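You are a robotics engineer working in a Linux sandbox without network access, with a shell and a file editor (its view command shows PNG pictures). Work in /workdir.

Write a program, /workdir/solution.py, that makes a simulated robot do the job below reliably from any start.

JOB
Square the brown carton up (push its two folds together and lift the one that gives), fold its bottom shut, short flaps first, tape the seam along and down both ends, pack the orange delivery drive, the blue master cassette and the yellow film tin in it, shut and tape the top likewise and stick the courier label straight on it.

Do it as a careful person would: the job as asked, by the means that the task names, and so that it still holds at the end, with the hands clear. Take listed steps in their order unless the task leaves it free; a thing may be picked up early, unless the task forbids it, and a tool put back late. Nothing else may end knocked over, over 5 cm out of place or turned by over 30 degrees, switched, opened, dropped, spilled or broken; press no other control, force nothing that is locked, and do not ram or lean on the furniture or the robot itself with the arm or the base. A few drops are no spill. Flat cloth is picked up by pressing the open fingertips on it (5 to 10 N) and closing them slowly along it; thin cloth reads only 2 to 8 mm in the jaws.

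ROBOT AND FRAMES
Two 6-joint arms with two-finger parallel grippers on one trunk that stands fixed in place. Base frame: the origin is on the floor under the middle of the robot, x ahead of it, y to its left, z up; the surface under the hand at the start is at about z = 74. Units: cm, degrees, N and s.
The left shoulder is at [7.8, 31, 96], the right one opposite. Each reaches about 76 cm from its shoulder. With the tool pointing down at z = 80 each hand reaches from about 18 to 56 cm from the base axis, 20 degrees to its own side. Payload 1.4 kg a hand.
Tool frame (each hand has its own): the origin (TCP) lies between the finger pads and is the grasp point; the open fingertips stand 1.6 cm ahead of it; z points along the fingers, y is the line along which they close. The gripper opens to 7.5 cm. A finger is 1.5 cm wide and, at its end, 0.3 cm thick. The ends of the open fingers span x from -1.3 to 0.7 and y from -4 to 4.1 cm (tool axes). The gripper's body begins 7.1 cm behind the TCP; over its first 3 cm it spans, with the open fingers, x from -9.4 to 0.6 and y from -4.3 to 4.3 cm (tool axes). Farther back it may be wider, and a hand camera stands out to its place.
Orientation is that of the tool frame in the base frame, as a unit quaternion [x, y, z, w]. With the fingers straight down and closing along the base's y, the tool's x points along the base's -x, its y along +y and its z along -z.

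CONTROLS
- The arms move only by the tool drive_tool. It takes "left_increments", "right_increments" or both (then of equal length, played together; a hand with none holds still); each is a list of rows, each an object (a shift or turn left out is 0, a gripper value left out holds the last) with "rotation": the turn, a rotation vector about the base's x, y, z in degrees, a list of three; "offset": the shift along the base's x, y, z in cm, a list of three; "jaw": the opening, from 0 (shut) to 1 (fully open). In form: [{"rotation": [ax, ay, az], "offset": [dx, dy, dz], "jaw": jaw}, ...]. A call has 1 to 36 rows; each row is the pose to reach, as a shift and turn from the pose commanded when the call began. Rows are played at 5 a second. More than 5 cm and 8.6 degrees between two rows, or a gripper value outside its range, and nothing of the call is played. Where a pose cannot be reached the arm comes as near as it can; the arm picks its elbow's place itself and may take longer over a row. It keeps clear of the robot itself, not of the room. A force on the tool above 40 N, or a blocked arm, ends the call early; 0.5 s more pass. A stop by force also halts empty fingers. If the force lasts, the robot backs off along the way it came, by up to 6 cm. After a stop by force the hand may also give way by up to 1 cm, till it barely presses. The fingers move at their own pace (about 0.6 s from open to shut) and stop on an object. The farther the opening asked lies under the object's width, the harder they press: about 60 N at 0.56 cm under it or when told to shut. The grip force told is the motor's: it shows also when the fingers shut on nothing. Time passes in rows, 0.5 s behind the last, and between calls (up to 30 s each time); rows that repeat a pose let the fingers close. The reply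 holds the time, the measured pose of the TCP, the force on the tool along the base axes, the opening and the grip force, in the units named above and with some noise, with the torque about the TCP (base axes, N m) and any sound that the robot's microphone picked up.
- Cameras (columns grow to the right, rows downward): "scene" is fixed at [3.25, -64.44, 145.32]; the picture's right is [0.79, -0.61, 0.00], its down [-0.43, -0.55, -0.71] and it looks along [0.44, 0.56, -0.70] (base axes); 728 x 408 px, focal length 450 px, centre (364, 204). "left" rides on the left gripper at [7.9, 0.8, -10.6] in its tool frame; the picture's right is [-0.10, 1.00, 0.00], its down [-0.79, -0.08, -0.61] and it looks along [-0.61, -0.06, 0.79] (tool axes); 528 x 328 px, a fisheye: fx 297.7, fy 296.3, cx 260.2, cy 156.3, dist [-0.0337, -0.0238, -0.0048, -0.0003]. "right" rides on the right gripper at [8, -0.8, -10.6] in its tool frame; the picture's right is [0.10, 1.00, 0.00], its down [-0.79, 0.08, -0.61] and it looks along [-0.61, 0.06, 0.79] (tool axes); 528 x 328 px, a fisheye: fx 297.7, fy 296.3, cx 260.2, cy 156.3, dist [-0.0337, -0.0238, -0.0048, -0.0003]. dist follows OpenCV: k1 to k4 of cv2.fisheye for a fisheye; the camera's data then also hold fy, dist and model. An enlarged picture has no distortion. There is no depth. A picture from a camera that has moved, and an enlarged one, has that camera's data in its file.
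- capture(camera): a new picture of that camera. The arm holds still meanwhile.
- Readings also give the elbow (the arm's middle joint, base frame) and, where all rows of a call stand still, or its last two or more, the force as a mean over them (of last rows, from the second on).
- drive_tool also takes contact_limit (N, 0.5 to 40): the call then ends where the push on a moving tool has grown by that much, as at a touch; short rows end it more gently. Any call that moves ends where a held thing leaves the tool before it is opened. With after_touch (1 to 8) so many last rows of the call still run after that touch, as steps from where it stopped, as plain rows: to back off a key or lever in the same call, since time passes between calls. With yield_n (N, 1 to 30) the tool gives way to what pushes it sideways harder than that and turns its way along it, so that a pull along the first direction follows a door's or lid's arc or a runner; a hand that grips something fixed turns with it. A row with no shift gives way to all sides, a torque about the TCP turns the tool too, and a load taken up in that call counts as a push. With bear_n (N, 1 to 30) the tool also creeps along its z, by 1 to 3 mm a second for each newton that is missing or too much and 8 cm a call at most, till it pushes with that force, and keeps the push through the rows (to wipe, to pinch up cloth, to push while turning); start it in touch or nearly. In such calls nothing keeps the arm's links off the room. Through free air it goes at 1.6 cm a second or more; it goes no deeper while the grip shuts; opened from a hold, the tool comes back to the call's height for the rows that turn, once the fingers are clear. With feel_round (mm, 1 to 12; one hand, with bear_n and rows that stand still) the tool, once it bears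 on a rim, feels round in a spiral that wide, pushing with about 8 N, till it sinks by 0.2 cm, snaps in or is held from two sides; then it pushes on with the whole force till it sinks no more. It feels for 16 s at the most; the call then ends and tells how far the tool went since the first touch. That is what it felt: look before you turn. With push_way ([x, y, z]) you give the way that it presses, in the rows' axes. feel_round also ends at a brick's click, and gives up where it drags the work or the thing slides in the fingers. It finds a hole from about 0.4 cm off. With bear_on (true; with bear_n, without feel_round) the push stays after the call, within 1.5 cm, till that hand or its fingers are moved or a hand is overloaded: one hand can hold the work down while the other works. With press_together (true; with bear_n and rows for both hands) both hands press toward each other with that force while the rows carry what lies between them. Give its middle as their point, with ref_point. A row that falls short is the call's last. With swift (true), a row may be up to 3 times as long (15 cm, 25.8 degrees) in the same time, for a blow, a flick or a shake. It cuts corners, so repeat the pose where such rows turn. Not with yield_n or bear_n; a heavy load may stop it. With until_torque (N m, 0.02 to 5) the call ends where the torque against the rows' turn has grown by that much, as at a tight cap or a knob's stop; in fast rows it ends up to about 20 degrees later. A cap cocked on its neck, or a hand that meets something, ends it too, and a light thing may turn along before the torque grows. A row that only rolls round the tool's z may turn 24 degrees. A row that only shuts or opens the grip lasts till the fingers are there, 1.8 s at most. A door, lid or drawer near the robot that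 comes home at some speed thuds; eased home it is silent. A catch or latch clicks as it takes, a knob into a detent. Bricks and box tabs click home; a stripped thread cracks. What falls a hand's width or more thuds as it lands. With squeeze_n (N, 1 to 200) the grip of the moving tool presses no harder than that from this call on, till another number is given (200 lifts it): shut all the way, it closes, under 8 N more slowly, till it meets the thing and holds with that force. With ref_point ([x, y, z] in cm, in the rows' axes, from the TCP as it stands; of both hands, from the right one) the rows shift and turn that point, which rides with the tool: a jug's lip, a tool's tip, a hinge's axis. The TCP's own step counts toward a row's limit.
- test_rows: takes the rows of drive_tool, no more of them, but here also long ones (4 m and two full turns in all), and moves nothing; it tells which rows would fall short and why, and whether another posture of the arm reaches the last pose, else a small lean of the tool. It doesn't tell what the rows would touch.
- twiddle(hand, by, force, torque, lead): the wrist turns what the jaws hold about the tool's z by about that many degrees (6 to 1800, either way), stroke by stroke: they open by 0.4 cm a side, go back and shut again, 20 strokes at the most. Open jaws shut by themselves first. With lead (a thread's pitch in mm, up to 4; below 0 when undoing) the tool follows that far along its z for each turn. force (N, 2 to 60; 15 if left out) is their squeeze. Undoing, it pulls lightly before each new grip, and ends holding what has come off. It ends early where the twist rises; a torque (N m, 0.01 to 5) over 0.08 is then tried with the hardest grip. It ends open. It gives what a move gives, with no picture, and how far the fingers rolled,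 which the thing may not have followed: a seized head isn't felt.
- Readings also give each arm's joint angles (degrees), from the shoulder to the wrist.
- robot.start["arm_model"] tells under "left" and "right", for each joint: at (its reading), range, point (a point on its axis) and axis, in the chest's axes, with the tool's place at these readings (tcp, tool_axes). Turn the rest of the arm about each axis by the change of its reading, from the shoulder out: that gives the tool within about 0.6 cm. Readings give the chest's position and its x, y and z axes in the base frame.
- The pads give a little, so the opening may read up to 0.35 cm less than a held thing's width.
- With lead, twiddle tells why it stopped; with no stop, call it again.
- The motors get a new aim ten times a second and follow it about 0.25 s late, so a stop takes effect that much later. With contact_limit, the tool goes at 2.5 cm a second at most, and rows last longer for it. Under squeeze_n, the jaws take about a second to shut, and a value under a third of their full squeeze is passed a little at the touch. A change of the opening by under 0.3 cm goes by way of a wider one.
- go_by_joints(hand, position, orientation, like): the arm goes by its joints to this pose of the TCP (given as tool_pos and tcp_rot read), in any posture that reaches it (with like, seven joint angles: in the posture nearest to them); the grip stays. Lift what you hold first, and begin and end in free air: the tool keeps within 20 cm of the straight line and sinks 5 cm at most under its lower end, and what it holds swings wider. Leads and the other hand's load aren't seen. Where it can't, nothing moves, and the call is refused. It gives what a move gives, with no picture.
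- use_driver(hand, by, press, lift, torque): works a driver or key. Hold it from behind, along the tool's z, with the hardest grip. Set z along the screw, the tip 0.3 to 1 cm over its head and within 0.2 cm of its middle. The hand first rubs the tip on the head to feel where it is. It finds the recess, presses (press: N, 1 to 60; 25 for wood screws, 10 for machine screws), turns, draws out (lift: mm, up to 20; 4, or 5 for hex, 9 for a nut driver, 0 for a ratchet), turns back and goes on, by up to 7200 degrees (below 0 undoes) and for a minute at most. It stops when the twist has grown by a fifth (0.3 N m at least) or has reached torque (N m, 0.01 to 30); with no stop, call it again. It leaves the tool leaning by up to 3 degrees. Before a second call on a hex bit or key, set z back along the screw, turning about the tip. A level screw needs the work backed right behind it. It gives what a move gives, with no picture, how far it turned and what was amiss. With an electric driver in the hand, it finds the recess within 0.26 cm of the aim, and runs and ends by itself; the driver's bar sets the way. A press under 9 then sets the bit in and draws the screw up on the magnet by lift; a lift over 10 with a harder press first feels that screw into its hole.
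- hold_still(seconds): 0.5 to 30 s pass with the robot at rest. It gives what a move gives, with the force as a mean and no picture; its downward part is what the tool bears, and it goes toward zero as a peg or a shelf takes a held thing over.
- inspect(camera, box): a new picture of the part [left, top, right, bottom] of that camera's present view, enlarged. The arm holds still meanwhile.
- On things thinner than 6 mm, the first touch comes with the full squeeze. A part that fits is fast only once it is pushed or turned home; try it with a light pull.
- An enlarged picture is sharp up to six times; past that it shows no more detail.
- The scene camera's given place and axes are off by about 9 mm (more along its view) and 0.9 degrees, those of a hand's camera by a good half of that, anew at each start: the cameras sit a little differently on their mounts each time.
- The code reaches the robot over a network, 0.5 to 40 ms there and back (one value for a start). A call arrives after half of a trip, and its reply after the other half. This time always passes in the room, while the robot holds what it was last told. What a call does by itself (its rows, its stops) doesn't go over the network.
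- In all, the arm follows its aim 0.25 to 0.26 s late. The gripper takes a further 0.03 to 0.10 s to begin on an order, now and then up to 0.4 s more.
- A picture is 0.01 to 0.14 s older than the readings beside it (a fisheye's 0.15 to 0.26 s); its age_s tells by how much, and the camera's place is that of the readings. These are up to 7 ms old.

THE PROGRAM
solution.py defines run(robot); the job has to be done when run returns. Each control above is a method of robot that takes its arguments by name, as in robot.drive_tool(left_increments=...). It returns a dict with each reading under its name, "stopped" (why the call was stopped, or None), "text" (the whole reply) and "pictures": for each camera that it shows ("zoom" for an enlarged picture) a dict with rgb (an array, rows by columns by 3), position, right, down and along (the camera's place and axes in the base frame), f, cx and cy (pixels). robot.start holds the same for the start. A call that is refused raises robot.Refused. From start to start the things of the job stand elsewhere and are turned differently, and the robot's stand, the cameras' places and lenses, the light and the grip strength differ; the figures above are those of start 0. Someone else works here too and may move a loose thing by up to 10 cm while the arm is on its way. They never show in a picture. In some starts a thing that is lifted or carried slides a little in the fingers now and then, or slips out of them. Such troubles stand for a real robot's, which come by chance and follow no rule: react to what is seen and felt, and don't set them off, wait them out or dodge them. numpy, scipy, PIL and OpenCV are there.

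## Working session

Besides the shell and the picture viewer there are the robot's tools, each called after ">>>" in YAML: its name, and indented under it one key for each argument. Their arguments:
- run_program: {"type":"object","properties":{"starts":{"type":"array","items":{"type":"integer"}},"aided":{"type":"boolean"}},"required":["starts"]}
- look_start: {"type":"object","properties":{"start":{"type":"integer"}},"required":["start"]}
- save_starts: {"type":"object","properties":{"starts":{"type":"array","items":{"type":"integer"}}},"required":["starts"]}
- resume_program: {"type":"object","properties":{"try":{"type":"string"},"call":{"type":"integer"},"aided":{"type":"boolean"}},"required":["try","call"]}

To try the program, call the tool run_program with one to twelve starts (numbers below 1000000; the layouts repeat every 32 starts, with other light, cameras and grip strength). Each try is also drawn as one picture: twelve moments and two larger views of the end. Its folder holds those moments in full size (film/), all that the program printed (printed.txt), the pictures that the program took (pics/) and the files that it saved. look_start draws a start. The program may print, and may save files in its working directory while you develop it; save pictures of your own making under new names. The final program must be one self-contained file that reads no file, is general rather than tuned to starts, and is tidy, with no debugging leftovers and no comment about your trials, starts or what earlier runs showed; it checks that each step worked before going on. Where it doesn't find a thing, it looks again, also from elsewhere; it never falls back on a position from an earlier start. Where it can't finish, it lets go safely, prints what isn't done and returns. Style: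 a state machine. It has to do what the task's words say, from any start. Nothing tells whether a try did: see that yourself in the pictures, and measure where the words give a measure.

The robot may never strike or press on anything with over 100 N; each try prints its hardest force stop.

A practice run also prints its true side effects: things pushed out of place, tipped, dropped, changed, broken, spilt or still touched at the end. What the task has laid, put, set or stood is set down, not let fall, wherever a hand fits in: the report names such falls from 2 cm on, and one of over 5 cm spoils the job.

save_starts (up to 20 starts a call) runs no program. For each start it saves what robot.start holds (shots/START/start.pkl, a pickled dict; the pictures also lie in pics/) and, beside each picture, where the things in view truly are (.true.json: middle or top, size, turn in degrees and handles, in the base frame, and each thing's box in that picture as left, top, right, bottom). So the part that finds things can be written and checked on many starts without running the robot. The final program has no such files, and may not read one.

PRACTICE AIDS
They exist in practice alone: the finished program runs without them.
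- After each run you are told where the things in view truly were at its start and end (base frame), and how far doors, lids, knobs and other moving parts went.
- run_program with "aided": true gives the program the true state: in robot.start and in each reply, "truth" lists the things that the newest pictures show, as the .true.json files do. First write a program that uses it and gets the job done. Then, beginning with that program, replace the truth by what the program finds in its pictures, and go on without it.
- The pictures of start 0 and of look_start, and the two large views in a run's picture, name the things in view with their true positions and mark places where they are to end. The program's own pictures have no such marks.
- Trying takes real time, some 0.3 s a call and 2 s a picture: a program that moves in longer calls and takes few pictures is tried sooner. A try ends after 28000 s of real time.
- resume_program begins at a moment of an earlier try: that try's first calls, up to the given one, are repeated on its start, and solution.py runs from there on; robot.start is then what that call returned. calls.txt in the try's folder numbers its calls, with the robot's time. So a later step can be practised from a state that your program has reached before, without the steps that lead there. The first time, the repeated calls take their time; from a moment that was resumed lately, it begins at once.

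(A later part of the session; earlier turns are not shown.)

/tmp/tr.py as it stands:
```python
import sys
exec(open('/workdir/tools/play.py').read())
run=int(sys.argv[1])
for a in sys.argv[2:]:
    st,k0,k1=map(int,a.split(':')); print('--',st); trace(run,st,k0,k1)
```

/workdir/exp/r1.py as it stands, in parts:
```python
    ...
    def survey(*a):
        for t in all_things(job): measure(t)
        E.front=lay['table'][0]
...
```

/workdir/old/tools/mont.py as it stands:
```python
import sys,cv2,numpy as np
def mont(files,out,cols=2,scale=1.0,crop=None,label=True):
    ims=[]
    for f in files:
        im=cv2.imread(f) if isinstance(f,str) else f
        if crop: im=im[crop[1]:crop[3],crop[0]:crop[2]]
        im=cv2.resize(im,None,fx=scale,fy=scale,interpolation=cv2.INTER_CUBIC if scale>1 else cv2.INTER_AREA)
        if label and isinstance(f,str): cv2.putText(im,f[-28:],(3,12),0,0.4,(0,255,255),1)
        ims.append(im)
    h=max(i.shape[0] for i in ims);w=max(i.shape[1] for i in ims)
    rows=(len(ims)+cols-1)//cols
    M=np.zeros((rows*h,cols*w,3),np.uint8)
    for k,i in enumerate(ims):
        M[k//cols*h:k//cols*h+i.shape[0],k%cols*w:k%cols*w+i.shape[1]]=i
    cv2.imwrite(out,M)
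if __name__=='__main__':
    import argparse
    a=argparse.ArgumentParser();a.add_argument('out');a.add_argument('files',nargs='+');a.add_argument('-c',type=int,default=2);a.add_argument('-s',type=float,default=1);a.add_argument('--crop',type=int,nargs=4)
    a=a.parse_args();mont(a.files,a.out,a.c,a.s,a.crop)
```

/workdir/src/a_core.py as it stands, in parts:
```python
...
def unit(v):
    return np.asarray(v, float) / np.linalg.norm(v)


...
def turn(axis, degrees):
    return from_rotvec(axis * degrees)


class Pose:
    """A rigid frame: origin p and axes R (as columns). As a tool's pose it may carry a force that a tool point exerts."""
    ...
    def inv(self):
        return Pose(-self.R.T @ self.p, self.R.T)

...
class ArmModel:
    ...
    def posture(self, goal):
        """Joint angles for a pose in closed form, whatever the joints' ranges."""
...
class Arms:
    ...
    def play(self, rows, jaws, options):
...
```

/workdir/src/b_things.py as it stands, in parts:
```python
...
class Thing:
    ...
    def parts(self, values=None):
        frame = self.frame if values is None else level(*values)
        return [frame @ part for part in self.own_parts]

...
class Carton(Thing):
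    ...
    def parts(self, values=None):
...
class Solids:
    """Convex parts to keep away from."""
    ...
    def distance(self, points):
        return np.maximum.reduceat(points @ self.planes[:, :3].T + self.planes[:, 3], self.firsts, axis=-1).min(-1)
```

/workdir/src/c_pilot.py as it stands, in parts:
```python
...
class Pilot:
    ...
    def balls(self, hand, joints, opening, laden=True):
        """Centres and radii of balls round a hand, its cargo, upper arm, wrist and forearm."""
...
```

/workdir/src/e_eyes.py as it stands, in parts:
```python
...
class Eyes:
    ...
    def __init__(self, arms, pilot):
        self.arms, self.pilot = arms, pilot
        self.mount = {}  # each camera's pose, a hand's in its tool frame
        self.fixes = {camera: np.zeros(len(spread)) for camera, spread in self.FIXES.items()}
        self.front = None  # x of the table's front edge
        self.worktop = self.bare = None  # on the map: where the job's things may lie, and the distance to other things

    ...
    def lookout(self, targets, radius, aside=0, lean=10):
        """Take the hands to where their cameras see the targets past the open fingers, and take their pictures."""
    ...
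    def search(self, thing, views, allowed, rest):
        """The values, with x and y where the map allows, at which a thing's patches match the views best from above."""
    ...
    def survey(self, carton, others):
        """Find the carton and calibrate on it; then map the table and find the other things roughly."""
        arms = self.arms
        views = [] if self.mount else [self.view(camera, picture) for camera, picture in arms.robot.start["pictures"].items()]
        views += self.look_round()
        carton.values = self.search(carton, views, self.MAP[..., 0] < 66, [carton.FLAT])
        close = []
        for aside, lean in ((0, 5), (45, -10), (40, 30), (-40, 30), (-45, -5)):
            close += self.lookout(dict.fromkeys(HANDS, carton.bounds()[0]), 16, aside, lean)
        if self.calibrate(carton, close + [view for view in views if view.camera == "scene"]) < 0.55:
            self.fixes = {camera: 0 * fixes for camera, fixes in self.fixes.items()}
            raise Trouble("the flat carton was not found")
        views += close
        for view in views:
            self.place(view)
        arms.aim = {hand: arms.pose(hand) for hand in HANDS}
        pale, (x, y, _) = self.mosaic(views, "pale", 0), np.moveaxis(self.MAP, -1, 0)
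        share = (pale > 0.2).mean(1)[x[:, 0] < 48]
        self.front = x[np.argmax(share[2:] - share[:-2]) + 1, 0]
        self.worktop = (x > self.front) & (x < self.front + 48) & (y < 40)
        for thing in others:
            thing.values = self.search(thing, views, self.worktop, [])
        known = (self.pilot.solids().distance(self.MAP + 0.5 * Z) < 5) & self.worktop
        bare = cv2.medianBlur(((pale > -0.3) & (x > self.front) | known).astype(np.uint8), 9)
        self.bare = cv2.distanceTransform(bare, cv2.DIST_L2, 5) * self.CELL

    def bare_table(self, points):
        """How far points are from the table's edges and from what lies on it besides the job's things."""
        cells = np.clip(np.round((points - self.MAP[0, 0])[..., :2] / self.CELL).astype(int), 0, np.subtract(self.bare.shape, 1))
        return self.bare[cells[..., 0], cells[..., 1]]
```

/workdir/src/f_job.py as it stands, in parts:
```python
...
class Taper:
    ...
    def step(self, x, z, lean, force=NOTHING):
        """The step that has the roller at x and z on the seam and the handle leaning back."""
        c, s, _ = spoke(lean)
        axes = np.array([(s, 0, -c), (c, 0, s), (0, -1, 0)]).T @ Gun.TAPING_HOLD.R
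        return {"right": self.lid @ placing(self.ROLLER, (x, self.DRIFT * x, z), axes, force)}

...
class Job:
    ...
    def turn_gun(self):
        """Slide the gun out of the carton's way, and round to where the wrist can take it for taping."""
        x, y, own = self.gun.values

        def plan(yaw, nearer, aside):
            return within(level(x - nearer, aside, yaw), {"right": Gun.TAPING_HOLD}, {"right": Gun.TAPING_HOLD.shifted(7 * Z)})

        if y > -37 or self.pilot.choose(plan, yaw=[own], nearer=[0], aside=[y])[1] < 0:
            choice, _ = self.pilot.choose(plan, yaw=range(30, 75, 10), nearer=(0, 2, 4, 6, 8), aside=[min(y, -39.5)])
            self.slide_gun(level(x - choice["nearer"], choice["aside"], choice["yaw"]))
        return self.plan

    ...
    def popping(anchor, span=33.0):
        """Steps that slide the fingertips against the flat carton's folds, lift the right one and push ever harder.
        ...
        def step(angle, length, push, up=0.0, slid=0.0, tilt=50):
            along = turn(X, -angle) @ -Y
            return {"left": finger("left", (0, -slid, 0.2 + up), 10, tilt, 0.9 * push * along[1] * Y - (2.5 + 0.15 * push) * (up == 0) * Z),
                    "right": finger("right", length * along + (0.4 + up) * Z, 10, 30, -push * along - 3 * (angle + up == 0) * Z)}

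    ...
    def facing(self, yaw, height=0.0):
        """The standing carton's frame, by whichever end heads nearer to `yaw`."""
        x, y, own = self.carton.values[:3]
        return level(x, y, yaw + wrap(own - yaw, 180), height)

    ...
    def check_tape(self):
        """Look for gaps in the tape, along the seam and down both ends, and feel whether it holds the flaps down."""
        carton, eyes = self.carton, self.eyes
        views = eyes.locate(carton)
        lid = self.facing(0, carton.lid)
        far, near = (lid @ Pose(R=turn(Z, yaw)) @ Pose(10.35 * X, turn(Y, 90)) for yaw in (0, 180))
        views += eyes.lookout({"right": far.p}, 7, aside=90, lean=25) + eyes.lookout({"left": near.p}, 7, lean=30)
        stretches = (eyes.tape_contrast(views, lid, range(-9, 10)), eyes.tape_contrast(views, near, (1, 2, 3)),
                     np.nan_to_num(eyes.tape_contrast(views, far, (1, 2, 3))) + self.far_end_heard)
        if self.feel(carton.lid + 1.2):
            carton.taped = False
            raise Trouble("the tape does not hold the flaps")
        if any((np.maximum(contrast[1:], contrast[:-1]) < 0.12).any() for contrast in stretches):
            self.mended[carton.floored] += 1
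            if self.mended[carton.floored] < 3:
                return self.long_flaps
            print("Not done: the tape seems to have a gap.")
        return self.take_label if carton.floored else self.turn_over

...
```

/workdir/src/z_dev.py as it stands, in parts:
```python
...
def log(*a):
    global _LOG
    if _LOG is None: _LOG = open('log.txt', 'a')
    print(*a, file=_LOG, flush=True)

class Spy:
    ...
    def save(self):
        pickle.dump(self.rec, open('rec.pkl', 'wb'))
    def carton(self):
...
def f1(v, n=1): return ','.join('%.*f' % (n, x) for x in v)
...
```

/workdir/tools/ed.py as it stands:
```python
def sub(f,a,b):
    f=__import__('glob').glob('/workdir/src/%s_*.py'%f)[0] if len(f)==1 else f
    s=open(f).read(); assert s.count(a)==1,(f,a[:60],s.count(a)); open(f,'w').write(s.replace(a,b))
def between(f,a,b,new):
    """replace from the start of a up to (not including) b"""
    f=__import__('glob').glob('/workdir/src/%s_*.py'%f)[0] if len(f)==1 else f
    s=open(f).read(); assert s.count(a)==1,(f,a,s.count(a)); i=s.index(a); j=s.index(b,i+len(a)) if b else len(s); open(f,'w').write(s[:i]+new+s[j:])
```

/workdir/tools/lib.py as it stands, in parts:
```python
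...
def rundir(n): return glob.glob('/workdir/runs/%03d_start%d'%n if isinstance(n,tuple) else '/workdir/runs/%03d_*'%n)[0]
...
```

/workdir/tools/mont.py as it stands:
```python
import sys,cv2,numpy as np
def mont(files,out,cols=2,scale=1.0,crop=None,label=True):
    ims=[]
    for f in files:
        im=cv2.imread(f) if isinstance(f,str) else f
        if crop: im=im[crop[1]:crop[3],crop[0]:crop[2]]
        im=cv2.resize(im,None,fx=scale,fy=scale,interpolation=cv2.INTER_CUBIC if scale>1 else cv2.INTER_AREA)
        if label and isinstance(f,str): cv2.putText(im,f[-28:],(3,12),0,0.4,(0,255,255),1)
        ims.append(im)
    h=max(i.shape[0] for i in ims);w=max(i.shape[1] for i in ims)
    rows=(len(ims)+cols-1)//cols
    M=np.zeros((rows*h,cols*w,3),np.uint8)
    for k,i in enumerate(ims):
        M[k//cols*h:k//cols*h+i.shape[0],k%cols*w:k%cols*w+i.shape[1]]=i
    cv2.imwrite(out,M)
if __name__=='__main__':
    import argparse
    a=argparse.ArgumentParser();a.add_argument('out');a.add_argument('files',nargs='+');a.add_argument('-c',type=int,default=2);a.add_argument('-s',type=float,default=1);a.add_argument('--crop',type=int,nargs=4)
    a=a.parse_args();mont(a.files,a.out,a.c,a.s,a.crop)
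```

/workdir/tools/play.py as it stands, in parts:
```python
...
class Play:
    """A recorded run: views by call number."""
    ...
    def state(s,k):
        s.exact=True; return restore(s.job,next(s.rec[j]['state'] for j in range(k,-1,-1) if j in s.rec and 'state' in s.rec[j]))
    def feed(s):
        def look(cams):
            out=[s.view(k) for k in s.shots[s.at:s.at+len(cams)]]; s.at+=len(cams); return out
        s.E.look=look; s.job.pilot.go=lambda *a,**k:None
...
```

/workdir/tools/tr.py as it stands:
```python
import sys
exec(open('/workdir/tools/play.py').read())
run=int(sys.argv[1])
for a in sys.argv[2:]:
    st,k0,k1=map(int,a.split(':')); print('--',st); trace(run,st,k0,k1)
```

```bash
cd /workdir && python3 tools/tr.py 80 74:184:213 74:250:275 | awk '$2!="n1"' | cut -c1-150; python3 - <<'E'
import pickle
rec=pickle.load(open('/workdir/runs/080_start74/rec.pkl','rb')) if 0 else None
exec(open('/workdir/tools/play.py').read())
rec=pickle.load(open('/workdir/runs/080_start74/rec.pkl','rb'))
last=None
for r in rec[:280]:
    for t in r['reply'].get('truth',[]) or []:
        if 'gun' in t['name']:
            c=tuple(np.round(t['centre']).tolist())
            if c!=last: print(r['n'],t['centre'],t.get('turn'),t.get('handles')); last=c
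rec=pickle.load(open('/workdir/runs/080_start51/rec.pkl','rb'))
for r in rec:
    for t in r['reply'].get('truth',[]) or []:
        if 'shirt' in t['name']:
            c=tuple(np.round(np.array(t['centre'])*3).tolist())
            if c!=last: print(r['n'],t['centre'],r['reply'].get('left_tool_pos')); last=c
E
```

```text
-- 74
#185 n6 l 41.8,-12.3,4.6 F-0,1,0 r 27.5,-25.5,21.8 F-0,0,-1 box 42.3,-23.1,74.6 y3 r0 p90 th2 
#186 n7 l 41.8,-12.3,4.6 F-1,0,0 r 41.9,-33.6,5.0 F3,0,-1 box 42.3,-23.1,74.6 y3 r0 p90 th2 
#187 n10 l 41.8,-6.8,4.4 F0,-0,-1 r 40.6,-28.8,5.1 F4,0,-2 box 42.6,-19.1,74.6 y-0 r0 p90 th2 
#188 n5 l 31.7,-3.8,18.4 F4,-4,1 r 40.6,-28.7,5.1 F1,-0,0 box 42.6,-19.1,74.6 y-0 r0 p90 th2 
#189 n5 l 31.7,-3.7,18.3 F0,-1,-0 r 28.8,-25.4,21.6 F0,-1,-2 box 42.6,-19.1,74.6 y-0 r0 p90 th2 
#195 n7 l 42.4,-1.1,4.2 F-2,2,0 r 28.8,-25.4,21.6 F0,-0,-0 box 42.6,-19.1,74.6 y-0 r0 p90 th2 
#196 n6 l 42.4,-1.1,4.3 F-1,2,-0 r 41.1,-37.5,5.1 F-3,2,1 box 42.6,-19.1,74.6 y-0 r0 p90 th2 
#197 n4 l 42.3,-1.1,-0.0 F-5,5,3 r 41.1,-37.5,1.8 F-4,1,9 box 42.6,-19.1,74.6 y-0 r0 p90 th2 
#198 n8 l 42.3,-3.9,0.0 F-4,8,3 r 40.8,-36.5,1.8 F-0,-3,6 box 42.7,-20.5,74.6 y-0 r0 p90 th2 
#199 n8 l 42.3,-4.0,0.3 F-0,6,2 r 40.8,-36.0,1.6 F0,-8,6 box 42.7,-20.3,74.7 y0 r2 p90 th2 
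#200 n14 l 41.4,-5.1,0.4 F-1,0,1 r 39.4,-32.1,2.8 F-1,0,-1 box 42.5,-21.5,74.7 y2 r2 p90 th2 
#201 n10 l 41.4,-5.1,0.4 F-2,0,1 r 39.5,-31.7,8.0 F-0,0,-2 box 42.5,-21.5,74.7 y2 r2 p90 th2 
#202 n4 l 41.2,-6.0,0.5 F-0,0,-0 r 39.3,-30.6,8.5 F1,-2,-1 box 42.5,-22.4,74.6 y3 r0 p90 th2 
#203 n17 l 41.3,-5.3,0.2 F-1,-1,1 r 40.1,-18.1,12.6 F2,-0,1 box 42.4,-22.4,74.6 y3 r0 p90 th2 
#204 n16 l 42.0,-4.0,2.8 F0,-0,-1 r 40.9,-36.4,12.2 F-2,1,-0 box 42.4,-22.4,74.6 y3 r0 p90 th2 
#205 n8 l 31.0,-1.6,19.2 F1,1,-1 r 40.9,-36.4,12.3 F-1,0,-0 box 42.4,-22.4,74.6 y3 r0 p90 th2 
#206 n6 l 31.0,-1.6,19.2 F0,-0,-1 r 25.5,-22.4,23.1 F2,0,1 box 42.4,-22.4,74.6 y3 r0 p90 th2 
#212 n5 l 40.6,3.6,19.5 F-1,1,-1 r 25.5,-22.4,23.1 F1,-1,0 box 42.4,-22.4,74.6 y3 r0 p90 th2 
#213 n3 l 40.6,3.6,19.5 F-1,1,-1 r 30.9,-31.3,22.0 F-4,0,-2 box 42.4,-22.4,74.6 y3 r0 p90 th2 
-- 74
#250 n6 l 42.5,-1.2,4.3 F-0,0,1 r 41.5,-37.4,5.1 F-4,2,0 box 42.6,-19.0,74.6 y1 r0 p90 th2 
#251 n4 l 42.1,-1.1,0.0 F3,-2,2 r 41.7,-37.3,1.9 F-0,-1,8 box 42.6,-19.0,74.6 y1 r0 p90 th2 
#252 n8 l 42.0,-3.7,0.1 F1,3,3 r 41.1,-36.1,1.6 F0,-4,6 box 42.6,-20.1,74.6 y1 r0 p90 th2 
#253 n8 l 41.9,-3.5,0.2 F-1,8,5 r 41.0,-35.5,1.4 F0,-8,5 box 42.6,-19.9,74.7 y1 r1 p90 th2 
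#254 n15 l 42.0,-3.5,0.3 F0,6,4 r 41.0,-35.5,1.8 F1,-10,-1 box 42.7,-19.9,74.8 y1 r0 p90 th2 
#255 n10 l 41.9,-3.5,0.2 F0,8,5 r 40.7,-34.9,7.2 F3,-8,-0 box 42.5,-19.6,77.3 y0 r-9 p90 th2 
#256 n4 l 41.9,-3.6,0.3 F0,9,6 r 40.7,-34.8,7.2 F-0,-10,1 box 42.5,-19.6,77.4 y0 r-9 p90 th3 
#257 n4 l 41.8,-3.6,0.3 F0,12,4 r 40.7,-33.6,7.7 F0,-11,2 box 42.5,-19.0,77.7 y0 r-0 p90 th30 
#258 n17 l 42.0,-3.4,0.2 F0,4,3 r 40.4,-17.9,13.4 F1,-2,4 box 42.5,-11.1,80.6 y1 r1 p90 th113 top 3/0/0/0 
#259 n16 l 41.9,-3.4,2.8 F-2,1,1 r 41.0,-36.1,12.3 F1,-1,-1 box 42.7,-18.1,78.9 y1 r-0 p90 th44 top 1/0/0/0 
#260 n8 l 30.8,-1.6,19.2 F3,-3,0 r 41.0,-36.1,12.2 F-1,-0,0 box 42.7,-18.1,78.9 y1 r-0 p90 th44 top 1/0/0/0 
#261 n6 l 30.8,-1.6,19.2 F0,-1,-0 r 25.5,-22.3,22.9 F2,-0,2 box 42.7,-18.1,78.9 y1 r-0 p90 th44 top 1/0/0/0 
#267 n4 l 30.9,-1.6,19.2 F0,0,-1 r 32.4,-35.8,21.5 F-3,1,-2 box 42.7,-18.1,78.9 y1 r-0 p90 th44 top 1/0/0/0 
#268 n7 l 35.3,-4.9,7.2 F1,-2,0 r 32.4,-35.8,21.5 F-0,0,-0 box 42.7,-18.1,78.9 y1 r-0 p90 th44 top 1/0/0/0 
#269 n4 l 35.3,-4.8,7.1 F1,-0,1 r 33.9,-37.3,6.8 F1,1,2 box 42.7,-18.1,78.9 y1 r0 p90 th44 top 1/0/0/0 
#270 n31 l 35.4,-3.0,6.2 F0,4,-2 r 33.1,-22.3,10.5 F-2,1,-0 box 42.9,-13.1,81.0 y-2 r-1 p90 th97 bot 6/5/0/1 top 1/0/0/0 
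#271 n18 l 36.9,-1.4,22.5 F-0,3,-0 r 38.9,-20.7,23.5 F-1,-3,-1 box 37.8,-11.2,89.0 y0 r2 p177 th93 bot 7/9/0/1 top 1/0/0/0 
#272 n14 l 41.0,-3.5,17.7 F-2,7,9 r 43.0,-18.0,18.3 F2,-4,13 box 41.6,-11.5,85.4 y1 r0 p180 th97 bot 48/59/06/03 top 1/-/-1/2 
#273 n9 l 40.2,3.6,20.7 F-0,-0,-1 r 42.5,-25.7,21.6 F-3,2,-2 box 40.0,-12.2,85.4 y7 r0 p-180 th81 bot 21/30/01/01 top 1/-/1/0 
#274 n7 l 30.4,2.4,24.8 F-2,3,-3 r 42.5,-25.7,21.6 F-0,1,-1 box 40.0,-12.2,85.4 y7 r0 p-180 th81 bot 21/30/01/01 top 1/-/1/0 
#275 n7 l 30.4,2.4,24.8 F0,0,-0 r 30.4,-16.2,24.1 F3,-0,2 box 40.0,-12.2,85.4 y7 r0 p-180 th81 bot 21/30/01/01 top 1/-/1/0 
0 [45.9, -45.0, 76.9] None [[36.6, -46.7, 76.9]]
60 [47.1, -46.8, 76.9] None [[39.8, -52.9, 76.9]]
253 [47.3, -47.5, 77.1] None [[39.6, -53.1, 77.3]]
254 [47.5, -47.8, 76.9] None [[39.8, -53.3, 76.9]]
0 [52.8, 56.3, 77.2] [34.06, 50.91, 95.61]
366 [52.7, 56.2, 77.1] [38.32, 46.21, 76.09]
392 [53.4, 56.0, 76.9] [48.38, 46.6, 80.5]
393 [53.5, 55.9, 76.3] [48.38, 46.64, 76.39]
395 [53.3, 55.9, 76.5] [48.15, 46.44, 79.69]
```

```bash
cd /workdir; grep -n "lay\b\|lay\[" tools/*.py | head -8; ls shots | tr '\n' ' '; python3 - <<'E'
import glob,pickle,re,numpy as np
exec(open('/workdir/tools/play.py').read())
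seen={}
for d in sorted(glob.glob('/workdir/runs/07[69]_*')+glob.glob('/workdir/runs/080_*')):
    rec=pickle.load(open(d+'/rec.pkl','rb')); g=[t['centre'] for r in rec[:140] for t in r['reply'].get('truth',[]) or [] if 'gun' in t['name']]
    t=open(d+'/log.txt').read(); m=re.search(r'front.*',t)
    print(d.split('start')[1],np.round(g[0][:2]),np.round(g[-1][:2]),m and m.group(0))
E
```

```text
tools/cl.py:3:exec(open('/workdir/tools/play.py').read())
tools/cl.py:6:    P=Play(run,st)
tools/dr.py:1:exec(open('/workdir/tools/play.py').read())
tools/dr.py:3:    P=Play(run,st); P.state(b); P.rec=P.rec; print(st,name,'feeder',f1(P.job.feeder.values,0))
tools/evalbox.py:1:exec(open('/workdir/tools/play.py').read())
tools/evalbox.py:3:    P=Play(run,st); c=P.job.carton; seen=set()
tools/kin.py:14:    d,T=load_start(n); lay=LAY[str(n)]
tools/kin.py:17:    dx=(front or lay['table'][0])-lay['table'][0]
0 1 10 11 2 3 4 5 6 7 8 9 32 [ 42. -44.] [ 44. -45.] front 24 flat 42,-3 tape 44,-5 -28 pack 38,3 60
33 [ 45. -42.] [ 46. -44.] front 24 flat 42,-3 tape 44,-5 -28 pack 38,3 50
36 [ 53. -40.] [ 55. -42.] front 34 flat 44,-3 tape 44,-5 -28 pack 42,8 60
37 [ 48. -37.] [ 50. -42.] front 28 flat 44,-1 tape 44,-5 -28 pack 38,3 60
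38 [ 50. -32.] [ 51. -42.] front 28 flat 44,-3 tape 44,-5 -28 pack 38,3 60
39 [ 49. -36.] [ 50. -42.] front 16 flat 44,-1 tape 44,-5 -28 pack 38,3 60
40 [ 59. -45.] [ 59. -47.] front 38 flat 46,-1 tape 46,-3 -28 pack 47,12 60
41 [ 47. -39.] [ 48. -42.] front 28 flat 44,-1 tape 44,-5 -28 pack 38,3 60
42 [ 46. -45.] [ 47. -47.] front 29 flat 40,-7 tape 44,-5 -28 pack 38,3 60
43 [ 50. -42.] [ 51. -44.] front 28 flat 44,-3 tape 44,-5 -28 pack 38,3 60
66 [ 42. -57.] [ 44. -58.] front 24 flat 42,-9 tape 44,-7 -28 pack 38,3 60
67 [ 49. -43.] [ 50. -44.] front 30 flat 44,-3 tape 44,-5 -28 pack 38,4 50
12 [ 53. -44.] [ 55. -46.] front 34 flat 44,-3 tape 44,-5 -28 pack 43,8 60
13 [ 46. -34.] [ 47. -41.] front 28 flat 44,1 tape 44,-5 -28 pack 38,3 60
14 [ 48. -43.] [ 50. -45.] front 28 flat 44,-3 tape 44,-5 -28 pack 38,3 60
15 [ 47. -36.] [ 46. -42.] front 28 flat 44,1 tape 44,-5 -28 pack 38,3 60
16 [ 53. -47.] [ 53. -47.] front 16 flat 44,-3 tape 44,-5 -28 pack 38,3 60
17 [ 53. -40.] [ 52. -42.] front 34 flat 42,-5 tape 44,-5 -28 pack 40,8 60
18 [ 46. -54.] [ 47. -55.] front 28 flat 44,-3 tape 44,-5 -28 pack 38,3 60
19 [ 46. -43.] [ 46. -45.] front 28 flat 44,-3 tape 44,-5 -28 pack 38,3 60
20 [ 49. -41.] [ 51. -44.] front 28 flat 44,-3 tape 44,-5 -28 pack 38,3 60
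21 [ 42. -38.] [ 43. -42.] front 24 flat 44,1 tape 44,-5 -28 pack 38,3 60
39 [ 49. -36.] [ 50. -42.] front 16 flat 44,-1 tape 44,-5 -28 pack 38,3 60
42 [ 46. -45.] [ 47. -47.] front 29 flat 40,-7 tape 44,-5 -28 pack 38,3 60
33 [ 45. -42.] [ 44. -44.] front 24 flat 42,-3 tape 44,-5 -28 pack 38,3 50
44 [ 53. -44.] [ 54. -46.] front 34 flat 44,-3 tape 44,-5 -28 pack 42,8 60
45 [ 46. -34.] [ 47. -41.] front 28 flat 44,1 tape 44,-5 -28 pack 38,3 60
46 [ 48. -43.] [ 50. -45.] front 28 flat 44,-3 tape 44,-5 -28 pack 38,3 60
47 [ 47. -36.] [ 47. -42.] front 29 flat 44,-1 tape 44,-5 -28 pack 38,3 60
48 [ 53. -47.] [ 52. -49.] front 34 flat 44,-3 tape 44,-5 -28 pack 43,8 60
49 [ 53. -40.] [ 54. -42.] front 33 flat 42,-5 tape 44,-5 -28 pack 40,7 60
50 [ 46. -54.] [ 47. -55.] front 28 flat 44,-3 tape 44,-5 -28 pack 38,3 60
51 [ 46. -43.] [ 46. -45.] front 28 flat 44,-3 tape 44,-5 -28 pack 38,3 60
52 [ 49. -41.] [ 51. -43.] front 28 flat 44,-3 tape 44,-5 -28 pack 38,3 60
53 [ 42. -38.] [ 43. -42.] front 23 flat 44,-3 tape 44,-5 -28 pack 38,3 60
74 [ 46. -45.] [ 47. -47.] front 28 flat 42,-11 tape 44,-5 -28 pack 38,3 60
```

```bash
cd /workdir && python3 - <<'E'
from PIL import Image
W=Image.new('RGB',(728*2,408))
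W.paste(Image.open('runs/080_start74/my/000_scene.png'),(0,0)); W.paste(Image.open('runs/080_start45/my/000_scene.png'),(728,0)); W.save('tmp/two.png')
E
```

```text
(no output)
```

View /workdir/tmp/two.png

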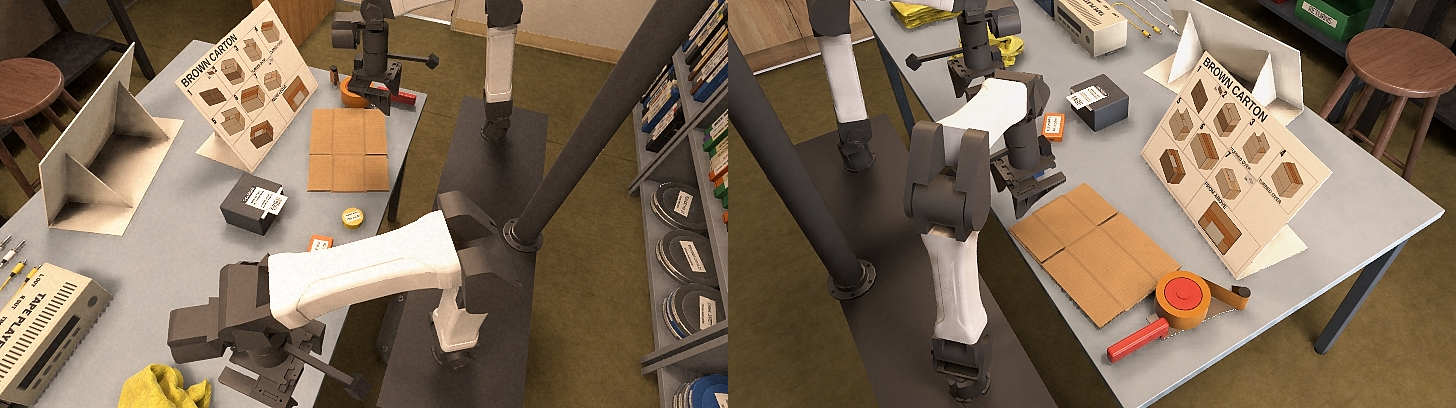

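```bash
cd /workdir && grep -n "LAY" tools/*.py | head -3; cat > tmp/g1.py <<'E'
exec(open('/workdir/tools/play.py').read())
for run,st in ((80,74),(80,49),(80,45),(80,50),(80,53),(80,33)):
    P=Play(run,st); k=[r['n'] for r in P.rec if 'state' in r][3]; P.state(k); job=P.job; E=job.eyes
    g=job.gun.values; ys=np.arange(-30,-79,-.5); b=E.bare_table(np.array([(g[0],y,74) for y in ys]))
    fixed=Solids(job.gun.parts()); st_=job.popping(Pose(job.flat_place.p+11.6*Y))
    def d(step):
        c,r=job.pilot.balls('right',job.arms.model['right'].posture(step['right']),0); return (fixed.distance(c)-r).min()
    print(st,'gun',f1(g),'edge',ys[np.argmax(b==0)],'flat',f1(job.flat_place.p[:2]),'room',['%.1f'%d(s) for s in st_[0]+st_[1]],'feeder',f1(job.feeder.values))
E
python3 tmp/g1.py
```

```text
tools/kin.py:3:LAY=json.load(open('/workdir/tools/layouts.json'))
tools/kin.py:14:    d,T=load_start(n); lay=LAY[str(n)]
tools/plan.py:2:LAY=json.load(open('/workdir/tools/layouts.json'))Traceback (most recent call last):
  File "/workdir/tmp/g1.py", line 3, in <module>
    P=Play(run,st); k=[r['n'] for r in P.rec if 'state' in r][3]; P.state(k); job=P.job; E=job.eyes
                                                ^^^^^^^^^^^^
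TypeError: argument of type 'int' is not iterable
```

```bash
cd /workdir && sed -i "s/for r in P.rec if/for r in P.rec.values() if/" tmp/g1.py && python3 tmp/g1.py; python3 -c "
import json; L=json.load(open('tools/layouts.json')); print({k:v['table'] for k,v in L.items()})"
```

```text
74 gun 50.2,-44.4,30.4 edge -66.0 flat 42.0,-11.0 room ['2.2', '0.5', '0.5', '0.5'] feeder 56.4,7.8,-3.1
49 gun 55.8,-39.6,40.8 edge -51.0 flat 42.0,-5.0 room ['4.5', '2.0', '2.0', '2.0'] feeder 57.7,10.4,-1.8
45 gun 49.3,-39.3,39.8 edge -30.0 flat 44.0,1.0 room ['4.6', '2.0', '2.0', '2.0'] feeder 64.3,26.7,0.4
50 gun 49.6,-53.1,31.6 edge -66.0 flat 44.0,-3.0 room ['9.6', '7.1', '7.1', '7.1'] feeder 63.9,6.2,-15.8
53 gun 45.4,-39.2,30.8 edge -50.0 flat 44.0,-3.0 room ['2.3', '0.6', '0.6', '0.6'] feeder 59.0,19.6,-5.5
33 gun 47.2,-41.3,31.2 edge -56.0 flat 42.0,-3.0 room ['3.8', '1.1', '1.1', '1.1'] feeder 59.3,11.7,-8.5
{'0': [21, -54], '1': [22, -54], '2': [21, -66], '3': [27, -59], '4': [34, -48], '5': [28, -50], '6': [28, -43], '7': [26, -46], '8': [38, -55], '9': [30, -52], '10': [27, -55], '11': [29, -54]}
```

```bash
cd /workdir; sed -n 1,30p tools/play.py | cut -c1-260; ls tmp/*.py tools/*.py | tr '\n' ' '; grep -ln "front" tmp/*.py tools/*.py
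```

```text
exec(open('/workdir/tools/lib.py').read())
class Play:
    """A recorded run: views by call number."""
    def __init__(s,run,st):
        s.key=(run,st); s.rec=load_rec(s.key); s.start=dict(s.rec[0]['reply']); d=rundir(s.key)
        s.start['pictures']={c:dict(p,rgb=cv2.imread(next(f for f in (d+'/my/000_%s.png'%c,d+'/pics/000_%s.png'%c,'/workdir/shots/%d/pics/000_%s.png'%(st,c)) if os.path.exists(f)))[:,:,::-1].copy()) for c,p in s.start['pictures'].items()}
        s.job=Job(s); s.E=s.job.eyes; s.A=s.job.arms; s.first=[s.E.view(c,p) for c,p in s.start['pictures'].items()]
        s.shots=[k for k,r in s.rec.items() if r['name'] in('capture','inspect')]; s.at=0
    def view(s,k):
        s.A.reading=next(s.rec[j]['reply'] for j in range(k,-1,-1) if j in s.rec and 'left_tool_pos' in s.rec[j]['reply'])
        return s.E.view(s.rec[k]['args']['camera'],load_pic(s.key,k,s.rec))
    def truth(s,thing,k=9999):
        T=truth_upto(s.rec,k); T['label0']=next(truth_of(r)['courier label'] for r in s.rec.values() if 'courier label' in truth_of(r))
        return true_values(T,set(truth_of(s.rec[k])) if k in s.rec else T,thing)
    def state(s,k):
        s.exact=True; return restore(s.job,next(s.rec[j]['state'] for j in range(k,-1,-1) if j in s.rec and 'state' in s.rec[j]))
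    def feed(s):
        def look(cams):
            out=[s.view(k) for k in s.shots[s.at:s.at+len(cams)]]; s.at+=len(cams); return out
        s.E.look=look; s.job.pilot.go=lambda *a,**k:None
def show(s,parts,txt='',size=200):
    V=s.view; im=V.rgb[:,:,::-1].copy(); im[V.seen==0]//=2; k=size/im.shape[0]; im=cv2.resize(im,None,fx=k,fy=k,interpolation=cv2.INTER_AREA)
    for (_,ch),col in zip(s.patches,((0,255,0),(255,0,255))):
        m=cv2.resize(s.silhouette(parts,ch,s.shift)[0],im.shape[1::-1]); cv2.drawContours(im,cv2.findContours(m,cv2.RETR_LIST,cv2.CHAIN_APPROX_NONE)[0],-1,col,1)
    cv2.putText(im,txt,(2,12),0,.45,(0,255,255)); return im
KEEP=[]; _refine=refine
def refine(sightings,shape,*a,**k):
    r=_refine(sightings,shape,*a,**k); KEEP.append((sightings,shape(r[0]),r[1])); return r
def trace(run,st,a,b,k0=None):
    P=Play(run,st); P.state(k0 or b); P.T={}
tmp/an.py tmp/b_camera_old.py tmp/cal2.py tmp/cal3.py tmp/cal4.py tmp/cal5.py tmp/cal6.py tmp/d1.py tmp/d2.py tmp/d3.py tmp/e.py tmp/e1.py tmp/e2.py tmp/e3.py tmp/e4.py tmp/e5.py tmp/f1.py tmp/fing.py tmp/g.py tmp/g1.py tmp/k.py tmp/lay.py tmp/m1.py tmp/pk.py tmp/q.py tmp/replica_bak.py tmp/s2.py tmp/s3.py tmp/s4.py tmp/t.py tmp/t1.py tmp/t2.py tmp/t3.py tmp/t4.py tmp/t5.py tmp/t6.py tmp/tp.py tmp/u.py tmp/v.py tmp/v2.py tmp/w.py tools/build.py tools/cl.py tools/dr.py tools/ed.py tools/evalbox.py tools/kin.py tools/lib.py tools/mont.py tools/ne.py tools/plan.py tools/play.py tools/pp.py tools/replica.py tools/rrun.py tools/side.py tools/su.py tools/sum.py tools/tp.py tools/tr.py tools/tv.py tmp/e.py
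tmp/e1.py
tmp/replica_bak.py
tools/evalbox.py
tools/kin.py
tools/replica.py
```

```bash
cd /workdir && cat > tmp/g2.py <<'E'
exec(open('/workdir/tools/play.py').read())
from multiprocessing import Pool
def one(k):
    P=Play(*k); P.feed(); E=P.E; job=P.job; M=[]; mo=E.mosaic
    def mosaic(v,c,h):
        r=mo(v,c,h)
        if c=='pale' and h==0: M.append(r)
        return r
    E.mosaic=mosaic; E.survey(job.carton,[job.gun,job.feeder,*job.items])
    return k,(M[-1],job.gun.values,E.front)
ks=[(76,s) for s in (32,36,37,38,39,40,41,43,66,67)]+[(80,s) for s in (33,44,45,46,47,48,49,50,51,52,53,74)]+[(79,16),(79,42)]
with Pool(2) as p: pickle.dump(dict(p.map(one,ks)),open('/workdir/tmp/pale.pkl','wb'))
E
time python3 tmp/g2.py; python3 - <<'E'
import pickle,numpy as np,cv2
D=pickle.load(open('/workdir/tmp/pale.pkl','rb')); ims=[]
for k,(p,g,f) in D.items():
    im=cv2.cvtColor(np.clip(128+127*p[:120,:110],0,255).astype(np.uint8),8); cv2.circle(im,(int((g[1]+80)*2),int((g[0]-16)*2)),2,(0,0,255),-1)
    im=cv2.resize(im[::-1,::-1],None,fx=1.3,fy=1.3); cv2.putText(im,str(k[1]),(2,12),0,.45,(255,0,0)); ims.append(im)
cv2.imwrite('/workdir/tmp/two.png',np.vstack([np.hstack(ims[i:i+8]) for i in (0,8,16)]))
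E
```

```text
Still running in the background as job /tmp/bash_jobs.1000/75dc5a1c615b (pid 18428).
```

View /workdir/tmp/two.png

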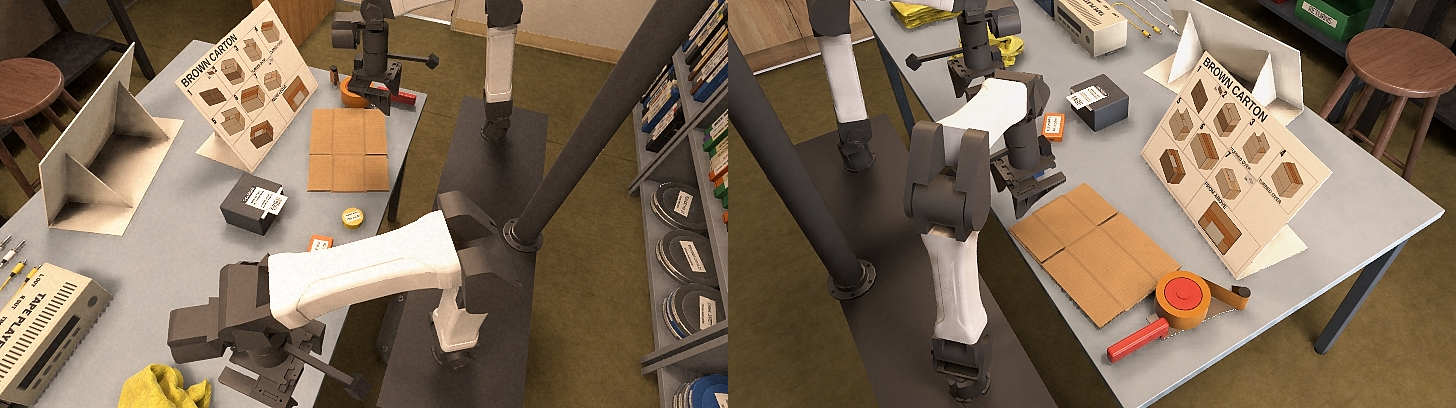

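```bash
cd /workdir; J=/tmp/bash_jobs.1000/75dc5a1c615b; cat $J/stdout $J/stderr $J/rc 2>&1 | tail; ps aux --sort=-%cpu | head -5 | cut -c1-150; ls -la tmp/pale.pkl; head -8 tools/lib.py | cut -c1-200; grep -n "THREADS\|setNumThreads" tools/*.py | head
```

```text
cat: /tmp/bash_jobs.1000/75dc5a1c615b/rc: No such file or directory
USER       PID %CPU %MEM    VSZ   RSS TTY      STAT START   TIME COMMAND
root        51  0.6  0.0      0     0 ?        S    03:16   4:49 [kswapd0]
root         1  0.4  0.3  69192 15712 ?        S<Ll 03:16   3:23 /process_api --firecracker-init --addr 0.0.0.0:2024 --max-ws-buffer-size 32768 --bloc
import glob as _g
for _f in sorted(_g.glob('/workdir/'+__import__('os').environ.get('SRC','src')+'/*.py')): exec(compile(open(_f).read(),_f,'exec'))
import json
def load_start(n):
    d=pickle.load(open(f'/workdir/shots/{n}/start.pkl','rb')); T={}
    for c in ['scene','left','right']:
        for t in json.load(open(f'/workdir/shots/{n}/pics/000_{c}.true.json'))['things']: T[t['name'].replace('brown carton ','').replace('brown ','')]=t
    return d,Tls: cannot access 'tmp/pale.pkl': No such file or directory
```

```bash
cd /workdir && kill -- -$(cat /tmp/bash_jobs.1000/75dc5a1c615b/pid); sed -i 's/with Pool(2) as p: pickle.dump(dict(p.map(one,ks))/with Pool(2,maxtasksperchild=1) as p: pickle.dump(dict(p.map(one,ks,1))/' tmp/g2.py; time timeout 500 python3 tmp/g2.py; cat > tmp/g3.py <<'E'
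import pickle,numpy as np,cv2
D=pickle.load(open('/workdir/tmp/pale.pkl','rb')); ims=[]
for k,(p,g,f) in D.items():
    im=cv2.cvtColor(np.clip(128+127*p[:120,:110],0,255).astype(np.uint8),8); cv2.circle(im,(int((g[1]+80)*2),int((g[0]-16)*2)),2,(0,0,255),-1)
    im=cv2.resize(im[::-1,::-1],None,fx=1.3,fy=1.3); cv2.putText(im,str(k[1]),(2,12),0,.45,(255,0,0)); ims.append(im)
cv2.imwrite('/workdir/tmp/pale.png',np.vstack([np.hstack(ims[i:i+8]) for i in (0,8,16)]))
E
python3 tmp/g3.py
```

```text
real	2m2.837s
user	3m51.793s
sys	0m9.450s
```

View /workdir/tmp/pale.png

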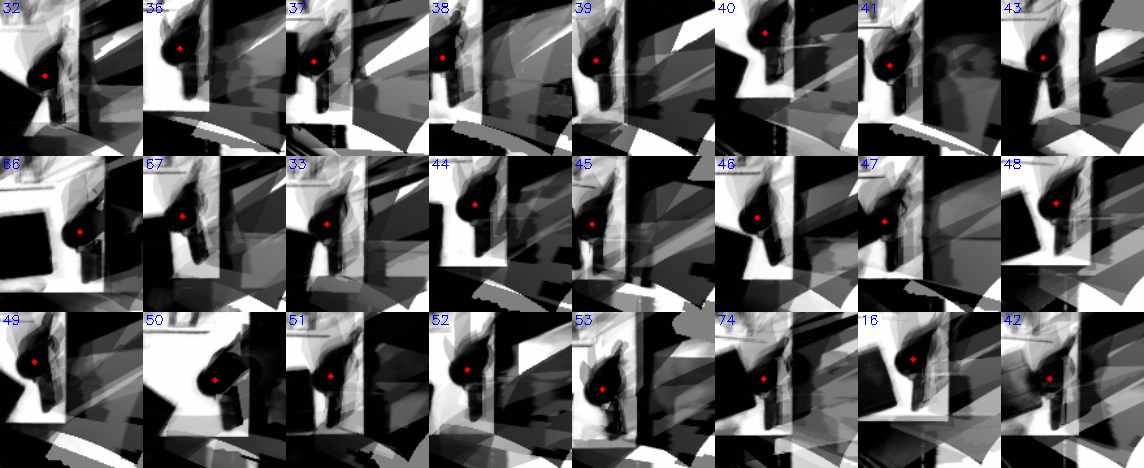

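```bash
cd /workdir && python3 - <<'E'
import pickle,numpy as np
D=pickle.load(open('/workdir/tmp/pale.pkl','rb')); xs=np.arange(16,100,.5); ys=np.arange(-80,65,.5)
for k,(p,g,f) in D.items():
    sh=(p>.2)[(xs>f)&(xs<f+40)].mean(0)[ys<-38]; d=sh[2:]-sh[:-2]; e=ys[d.argmax()+1]
    sh=p[(xs>f)&(xs<f+40)].mean(0)[ys<-38]; d2=sh[3:]-sh[:-3]; e2=ys[d2.argmax()+1]
    print(k[1],'front',f,'gun %.1f'%g[1],'edge',e,'%.2f/%.2f'%(d.max(),d[abs(ys[1:len(d)+1]-e)>1.6].max()),e2,'%.2f/%.2f'%(d2.max(),d2[abs(ys[1:len(d2)+1]-e2)>1.6].max()),'gap %.1f'%(g[1]-e2))
E
```

```text
32 front 24.0 gun -42.5 edge -55.0 0.68/0.24 -55.5 1.22/0.46 gap 13.0
36 front 33.0 gun -39.5 edge -50.5 0.51/0.27 -51.0 0.88/0.45 gap 11.5
37 front 28.5 gun -36.0 edge -50.5 0.42/0.01 -51.0 0.99/0.04 gap 15.0
38 front 28.5 gun -30.5 edge -45.0 0.70/0.01 -46.0 1.12/0.06 gap 15.5
39 front 28.5 gun -34.5 edge -45.0 0.91/0.03 -45.5 1.19/0.31 gap 11.0
40 front 38.5 gun -44.5 edge -55.5 0.54/0.25 -56.0 1.12/0.49 gap 11.5
41 front 28.5 gun -37.5 edge -50.0 0.33/0.04 -50.5 1.05/0.29 gap 13.0
43 front 27.5 gun -41.5 edge -55.0 0.84/0.20 -55.5 1.52/0.45 gap 14.0
66 front 23.5 gun -56.0 edge -56.5 0.32/0.23 -66.0 0.71/0.49 gap 10.0
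67 front 29.0 gun -40.5 edge -54.5 0.56/0.15 -55.0 1.21/0.36 gap 14.5
33 front 24.5 gun -41.0 edge -55.0 0.81/0.25 -55.5 1.07/0.53 gap 14.5
44 front 33.5 gun -43.0 edge -55.0 0.34/0.29 -55.5 0.92/0.52 gap 12.5
45 front 28.5 gun -33.0 edge -45.5 0.90/0.04 -46.0 1.38/0.03 gap 13.0
46 front 28.5 gun -41.5 edge -55.0 0.87/0.11 -55.5 1.54/0.31 gap 14.0
47 front 29.0 gun -35.5 edge -50.0 0.67/0.04 -50.5 1.28/0.05 gap 15.0
48 front 34.0 gun -46.5 edge -59.5 0.76/0.32 -60.0 1.14/0.52 gap 13.5
49 front 33.5 gun -38.5 edge -50.5 0.77/0.22 -51.0 1.26/0.47 gap 12.5
50 front 29.0 gun -53.0 edge -55.0 0.23/0.16 -66.5 0.64/0.37 gap 13.5
51 front 28.0 gun -42.5 edge -55.0 0.97/0.22 -55.5 1.55/0.43 gap 13.0
52 front 28.5 gun -40.0 edge -50.5 0.37/0.20 -50.5 1.05/0.42 gap 10.5
53 front 23.0 gun -37.0 edge -50.0 0.66/0.05 -50.0 1.21/0.25 gap 13.0
74 front 28.5 gun -44.0 edge -44.0 0.30/0.29 -55.0 0.91/0.51 gap 11.0
16 front 34.0 gun -46.5 edge -60.0 0.67/0.30 -60.5 1.14/0.53 gap 14.0
42 front 28.5 gun -44.0 edge -55.0 0.42/0.29 -55.5 0.92/0.47 gap 11.5
```

```bash
cd /workdir && python3 - <<'E'
import sys; sys.path.insert(0,'tools')
from ed import *
sub('e',"""        self.front = None  # x of the table's front edge
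""","""        self.front = self.side = None  # x of the table's front edge, and y of its right one
""")
sub('e',"""        share = (pale > 0.2).mean(1)[x[:, 0] < 48]
        self.front = x[np.argmax(share[2:] - share[:-2]) + 1, 0]
        self.worktop = (x > self.front) & (x < self.front + 48) & (y < 40)
""","""        share = (pale > 0.2).mean(1)[x[:, 0] < 48]
        self.front = x[np.argmax(share[2:] - share[:-2]) + 1, 0]
        share = pale[np.abs(x[:, 0] - self.front - 20) < 20].mean(0)[y[0] < -35]
        rise = share[3:] - share[:-3]
        self.side = y[0, np.argmax(rise > 0.7 * rise.max()) + 2]
        self.worktop = (x > self.front) & (x < self.front + 48) & (y > self.side - 5) & (y < 40)
""")
sub('f',"""        x, y, own = self.gun.values

""","""        x, y, own = self.gun.values
        away = min(y, max(self.eyes.side + 6.5, -47.5))

""")
sub('f',"if y > -37 or self.pilot","if y > away + 2.5 or self.pilot")
sub('f',"aside=[min(y, -39.5)]","aside=[away]")
sub('f',"""eyes.lookout({"right": far.p}, 7, aside=90, lean=25)""","""eyes.lookout({"right": far @ (6 * Z)}, 7, aside=90, lean=25)""")
E
python3 - <<'E'
import pickle,numpy as np
D=pickle.load(open('/workdir/tmp/pale.pkl','rb')); xs=np.arange(16,100,.5); ys=np.arange(-80,65,.5)
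for k,(p,g,f) in D.items():
    sh=p[abs(xs-f-20)<20].mean(0)[ys<-35]; r=sh[3:]-sh[:-3]; i=np.argmax(r>.7*r.max()); print(k[1],ys[i+2],'%.2f'%(r[:i-2].max()/r.max()),end=' | ')
E
cat > tmp/g4.py <<'E'
exec(open('/workdir/tools/play.py').read())
for run,st in ((80,53),(80,44)):
    P=Play(run,st); ks=[int(l.split()[0][1:]) for l in open(rundir((run,st))+'/log.txt') if '== lay_gun_down' in l]
    for k in ks:
      P.state(k); job=P.job; E=job.eyes; G=[]; job.pilot.go=lambda s,*a:G.append(s); E.look=lambda *a:[]
      lid=job.facing(0,job.carton.lid); far=lid@Pose(10.35*X,turn(Y,90))
      for out,lean in ((0,25),(6,25),(6,10),(9,25),(9,10)):
        E.lookout({'right':far@(out*Z)},7,aside=90,lean=lean); T=G[-1]['right']; cam=T@E.mount['right']
        c,r=job.pilot.balls('right',job.arms.model['right'].posture(T),7.5); v=unit(cam.inv()@(far@(2*X)))
        print(st,out,lean,'cos %.2f'%unit(far.inv()@cam.p)[2],'in cam',f1(np.degrees(np.arcsin(v[:2])),0),'cam',f1(cam.p,0),'xmax %.0f'%(c[:,0]+r).max(),'at',f1(c[np.argmax(c[:,0]+r)],0),'front',E.front)
E
echo; python3 tmp/g4.py
```

```text
32 -55.5 0.03 | 36 -51.0 0.10 | 37 -51.0 0.02 | 38 -46.0 0.06 | 39 -45.5 0.26 | 40 -55.5 0.02 | 41 -50.5 0.08 | 43 -55.5 0.04 | 66 -65.5 0.05 | 67 -55.0 0.02 | 33 -55.5 0.15 | 44 -55.5 0.04 | 45 -46.0 0.02 | 46 -55.5 0.03 | 47 -50.5 -0.00 | 48 -60.0 -0.01 | 49 -50.5 0.02 | 50 -66.0 -0.00 | 51 -55.0 0.02 | 52 -50.5 0.07 | 53 -50.0 0.15 | 74 -55.0 0.01 | 16 -60.0 -0.01 | 42 -55.0 0.10 | 
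53 0 25 cos 0.11 in cam -1,-15 cam 45,-31,106 xmax 57 at 53,-24,119 front 23.0
53 6 25 cos 0.04 in cam 11,-16 cam 44,-30,106 xmax 58 at 57,-21,109 front 23.0
53 6 10 cos 0.04 in cam 11,-16 cam 44,-30,106 xmax 58 at 57,-21,109 front 23.0
53 9 25 cos 0.12 in cam 17,-16 cam 46,-31,106 xmax 61 at 59,-22,109 front 23.0
53 9 10 cos 0.12 in cam 17,-16 cam 46,-31,106 xmax 61 at 59,-22,109 front 23.0
53 0 25 cos 0.09 in cam -1,-15 cam 47,-27,103 xmax 59 at 55,-18,114 front 23.0
53 6 25 cos 0.24 in cam 11,-14 cam 49,-32,99 xmax 62 at 57,-25,113 front 23.0
53 6 10 cos 0.06 in cam 11,-16 cam 46,-27,103 xmax 61 at 57,-19,115 front 23.0
53 9 25 cos 0.31 in cam 17,-13 cam 51,-33,99 xmax 64 at 59,-27,113 front 23.0
53 9 10 cos 0.31 in cam 17,-13 cam 51,-33,99 xmax 64 at 59,-27,113 front 23.0
44 0 25 cos -0.11 in cam -1,-14 cam 40,-29,106 xmax 54 at 53,-18,109 front 33.5
44 6 25 cos 0.04 in cam 11,-14 cam 44,-31,106 xmax 59 at 57,-21,109 front 33.5
44 6 10 cos 0.04 in cam 11,-14 cam 44,-31,106 xmax 59 at 57,-21,109 front 33.5
44 9 25 cos 0.12 in cam 17,-15 cam 46,-32,106 xmax 61 at 60,-23,109 front 33.5
44 9 10 cos 0.12 in cam 17,-15 cam 46,-32,106 xmax 61 at 60,-23,109 front 33.5
44 0 25 cos 0.11 in cam -1,-14 cam 45,-32,99 xmax 58 at 53,-23,113 front 33.5
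44 6 25 cos 0.24 in cam 11,-13 cam 49,-33,99 xmax 62 at 57,-26,113 front 33.5
44 6 10 cos 0.06 in cam 11,-14 cam 46,-28,103 xmax 61 at 57,-19,115 front 33.5
44 9 25 cos 0.31 in cam 16,-12 cam 51,-34,99 xmax 64 at 59,-27,113 front 33.5
44 9 10 cos 0.31 in cam 16,-12 cam 51,-34,99 xmax 64 at 59,-27,113 front 33.5
```

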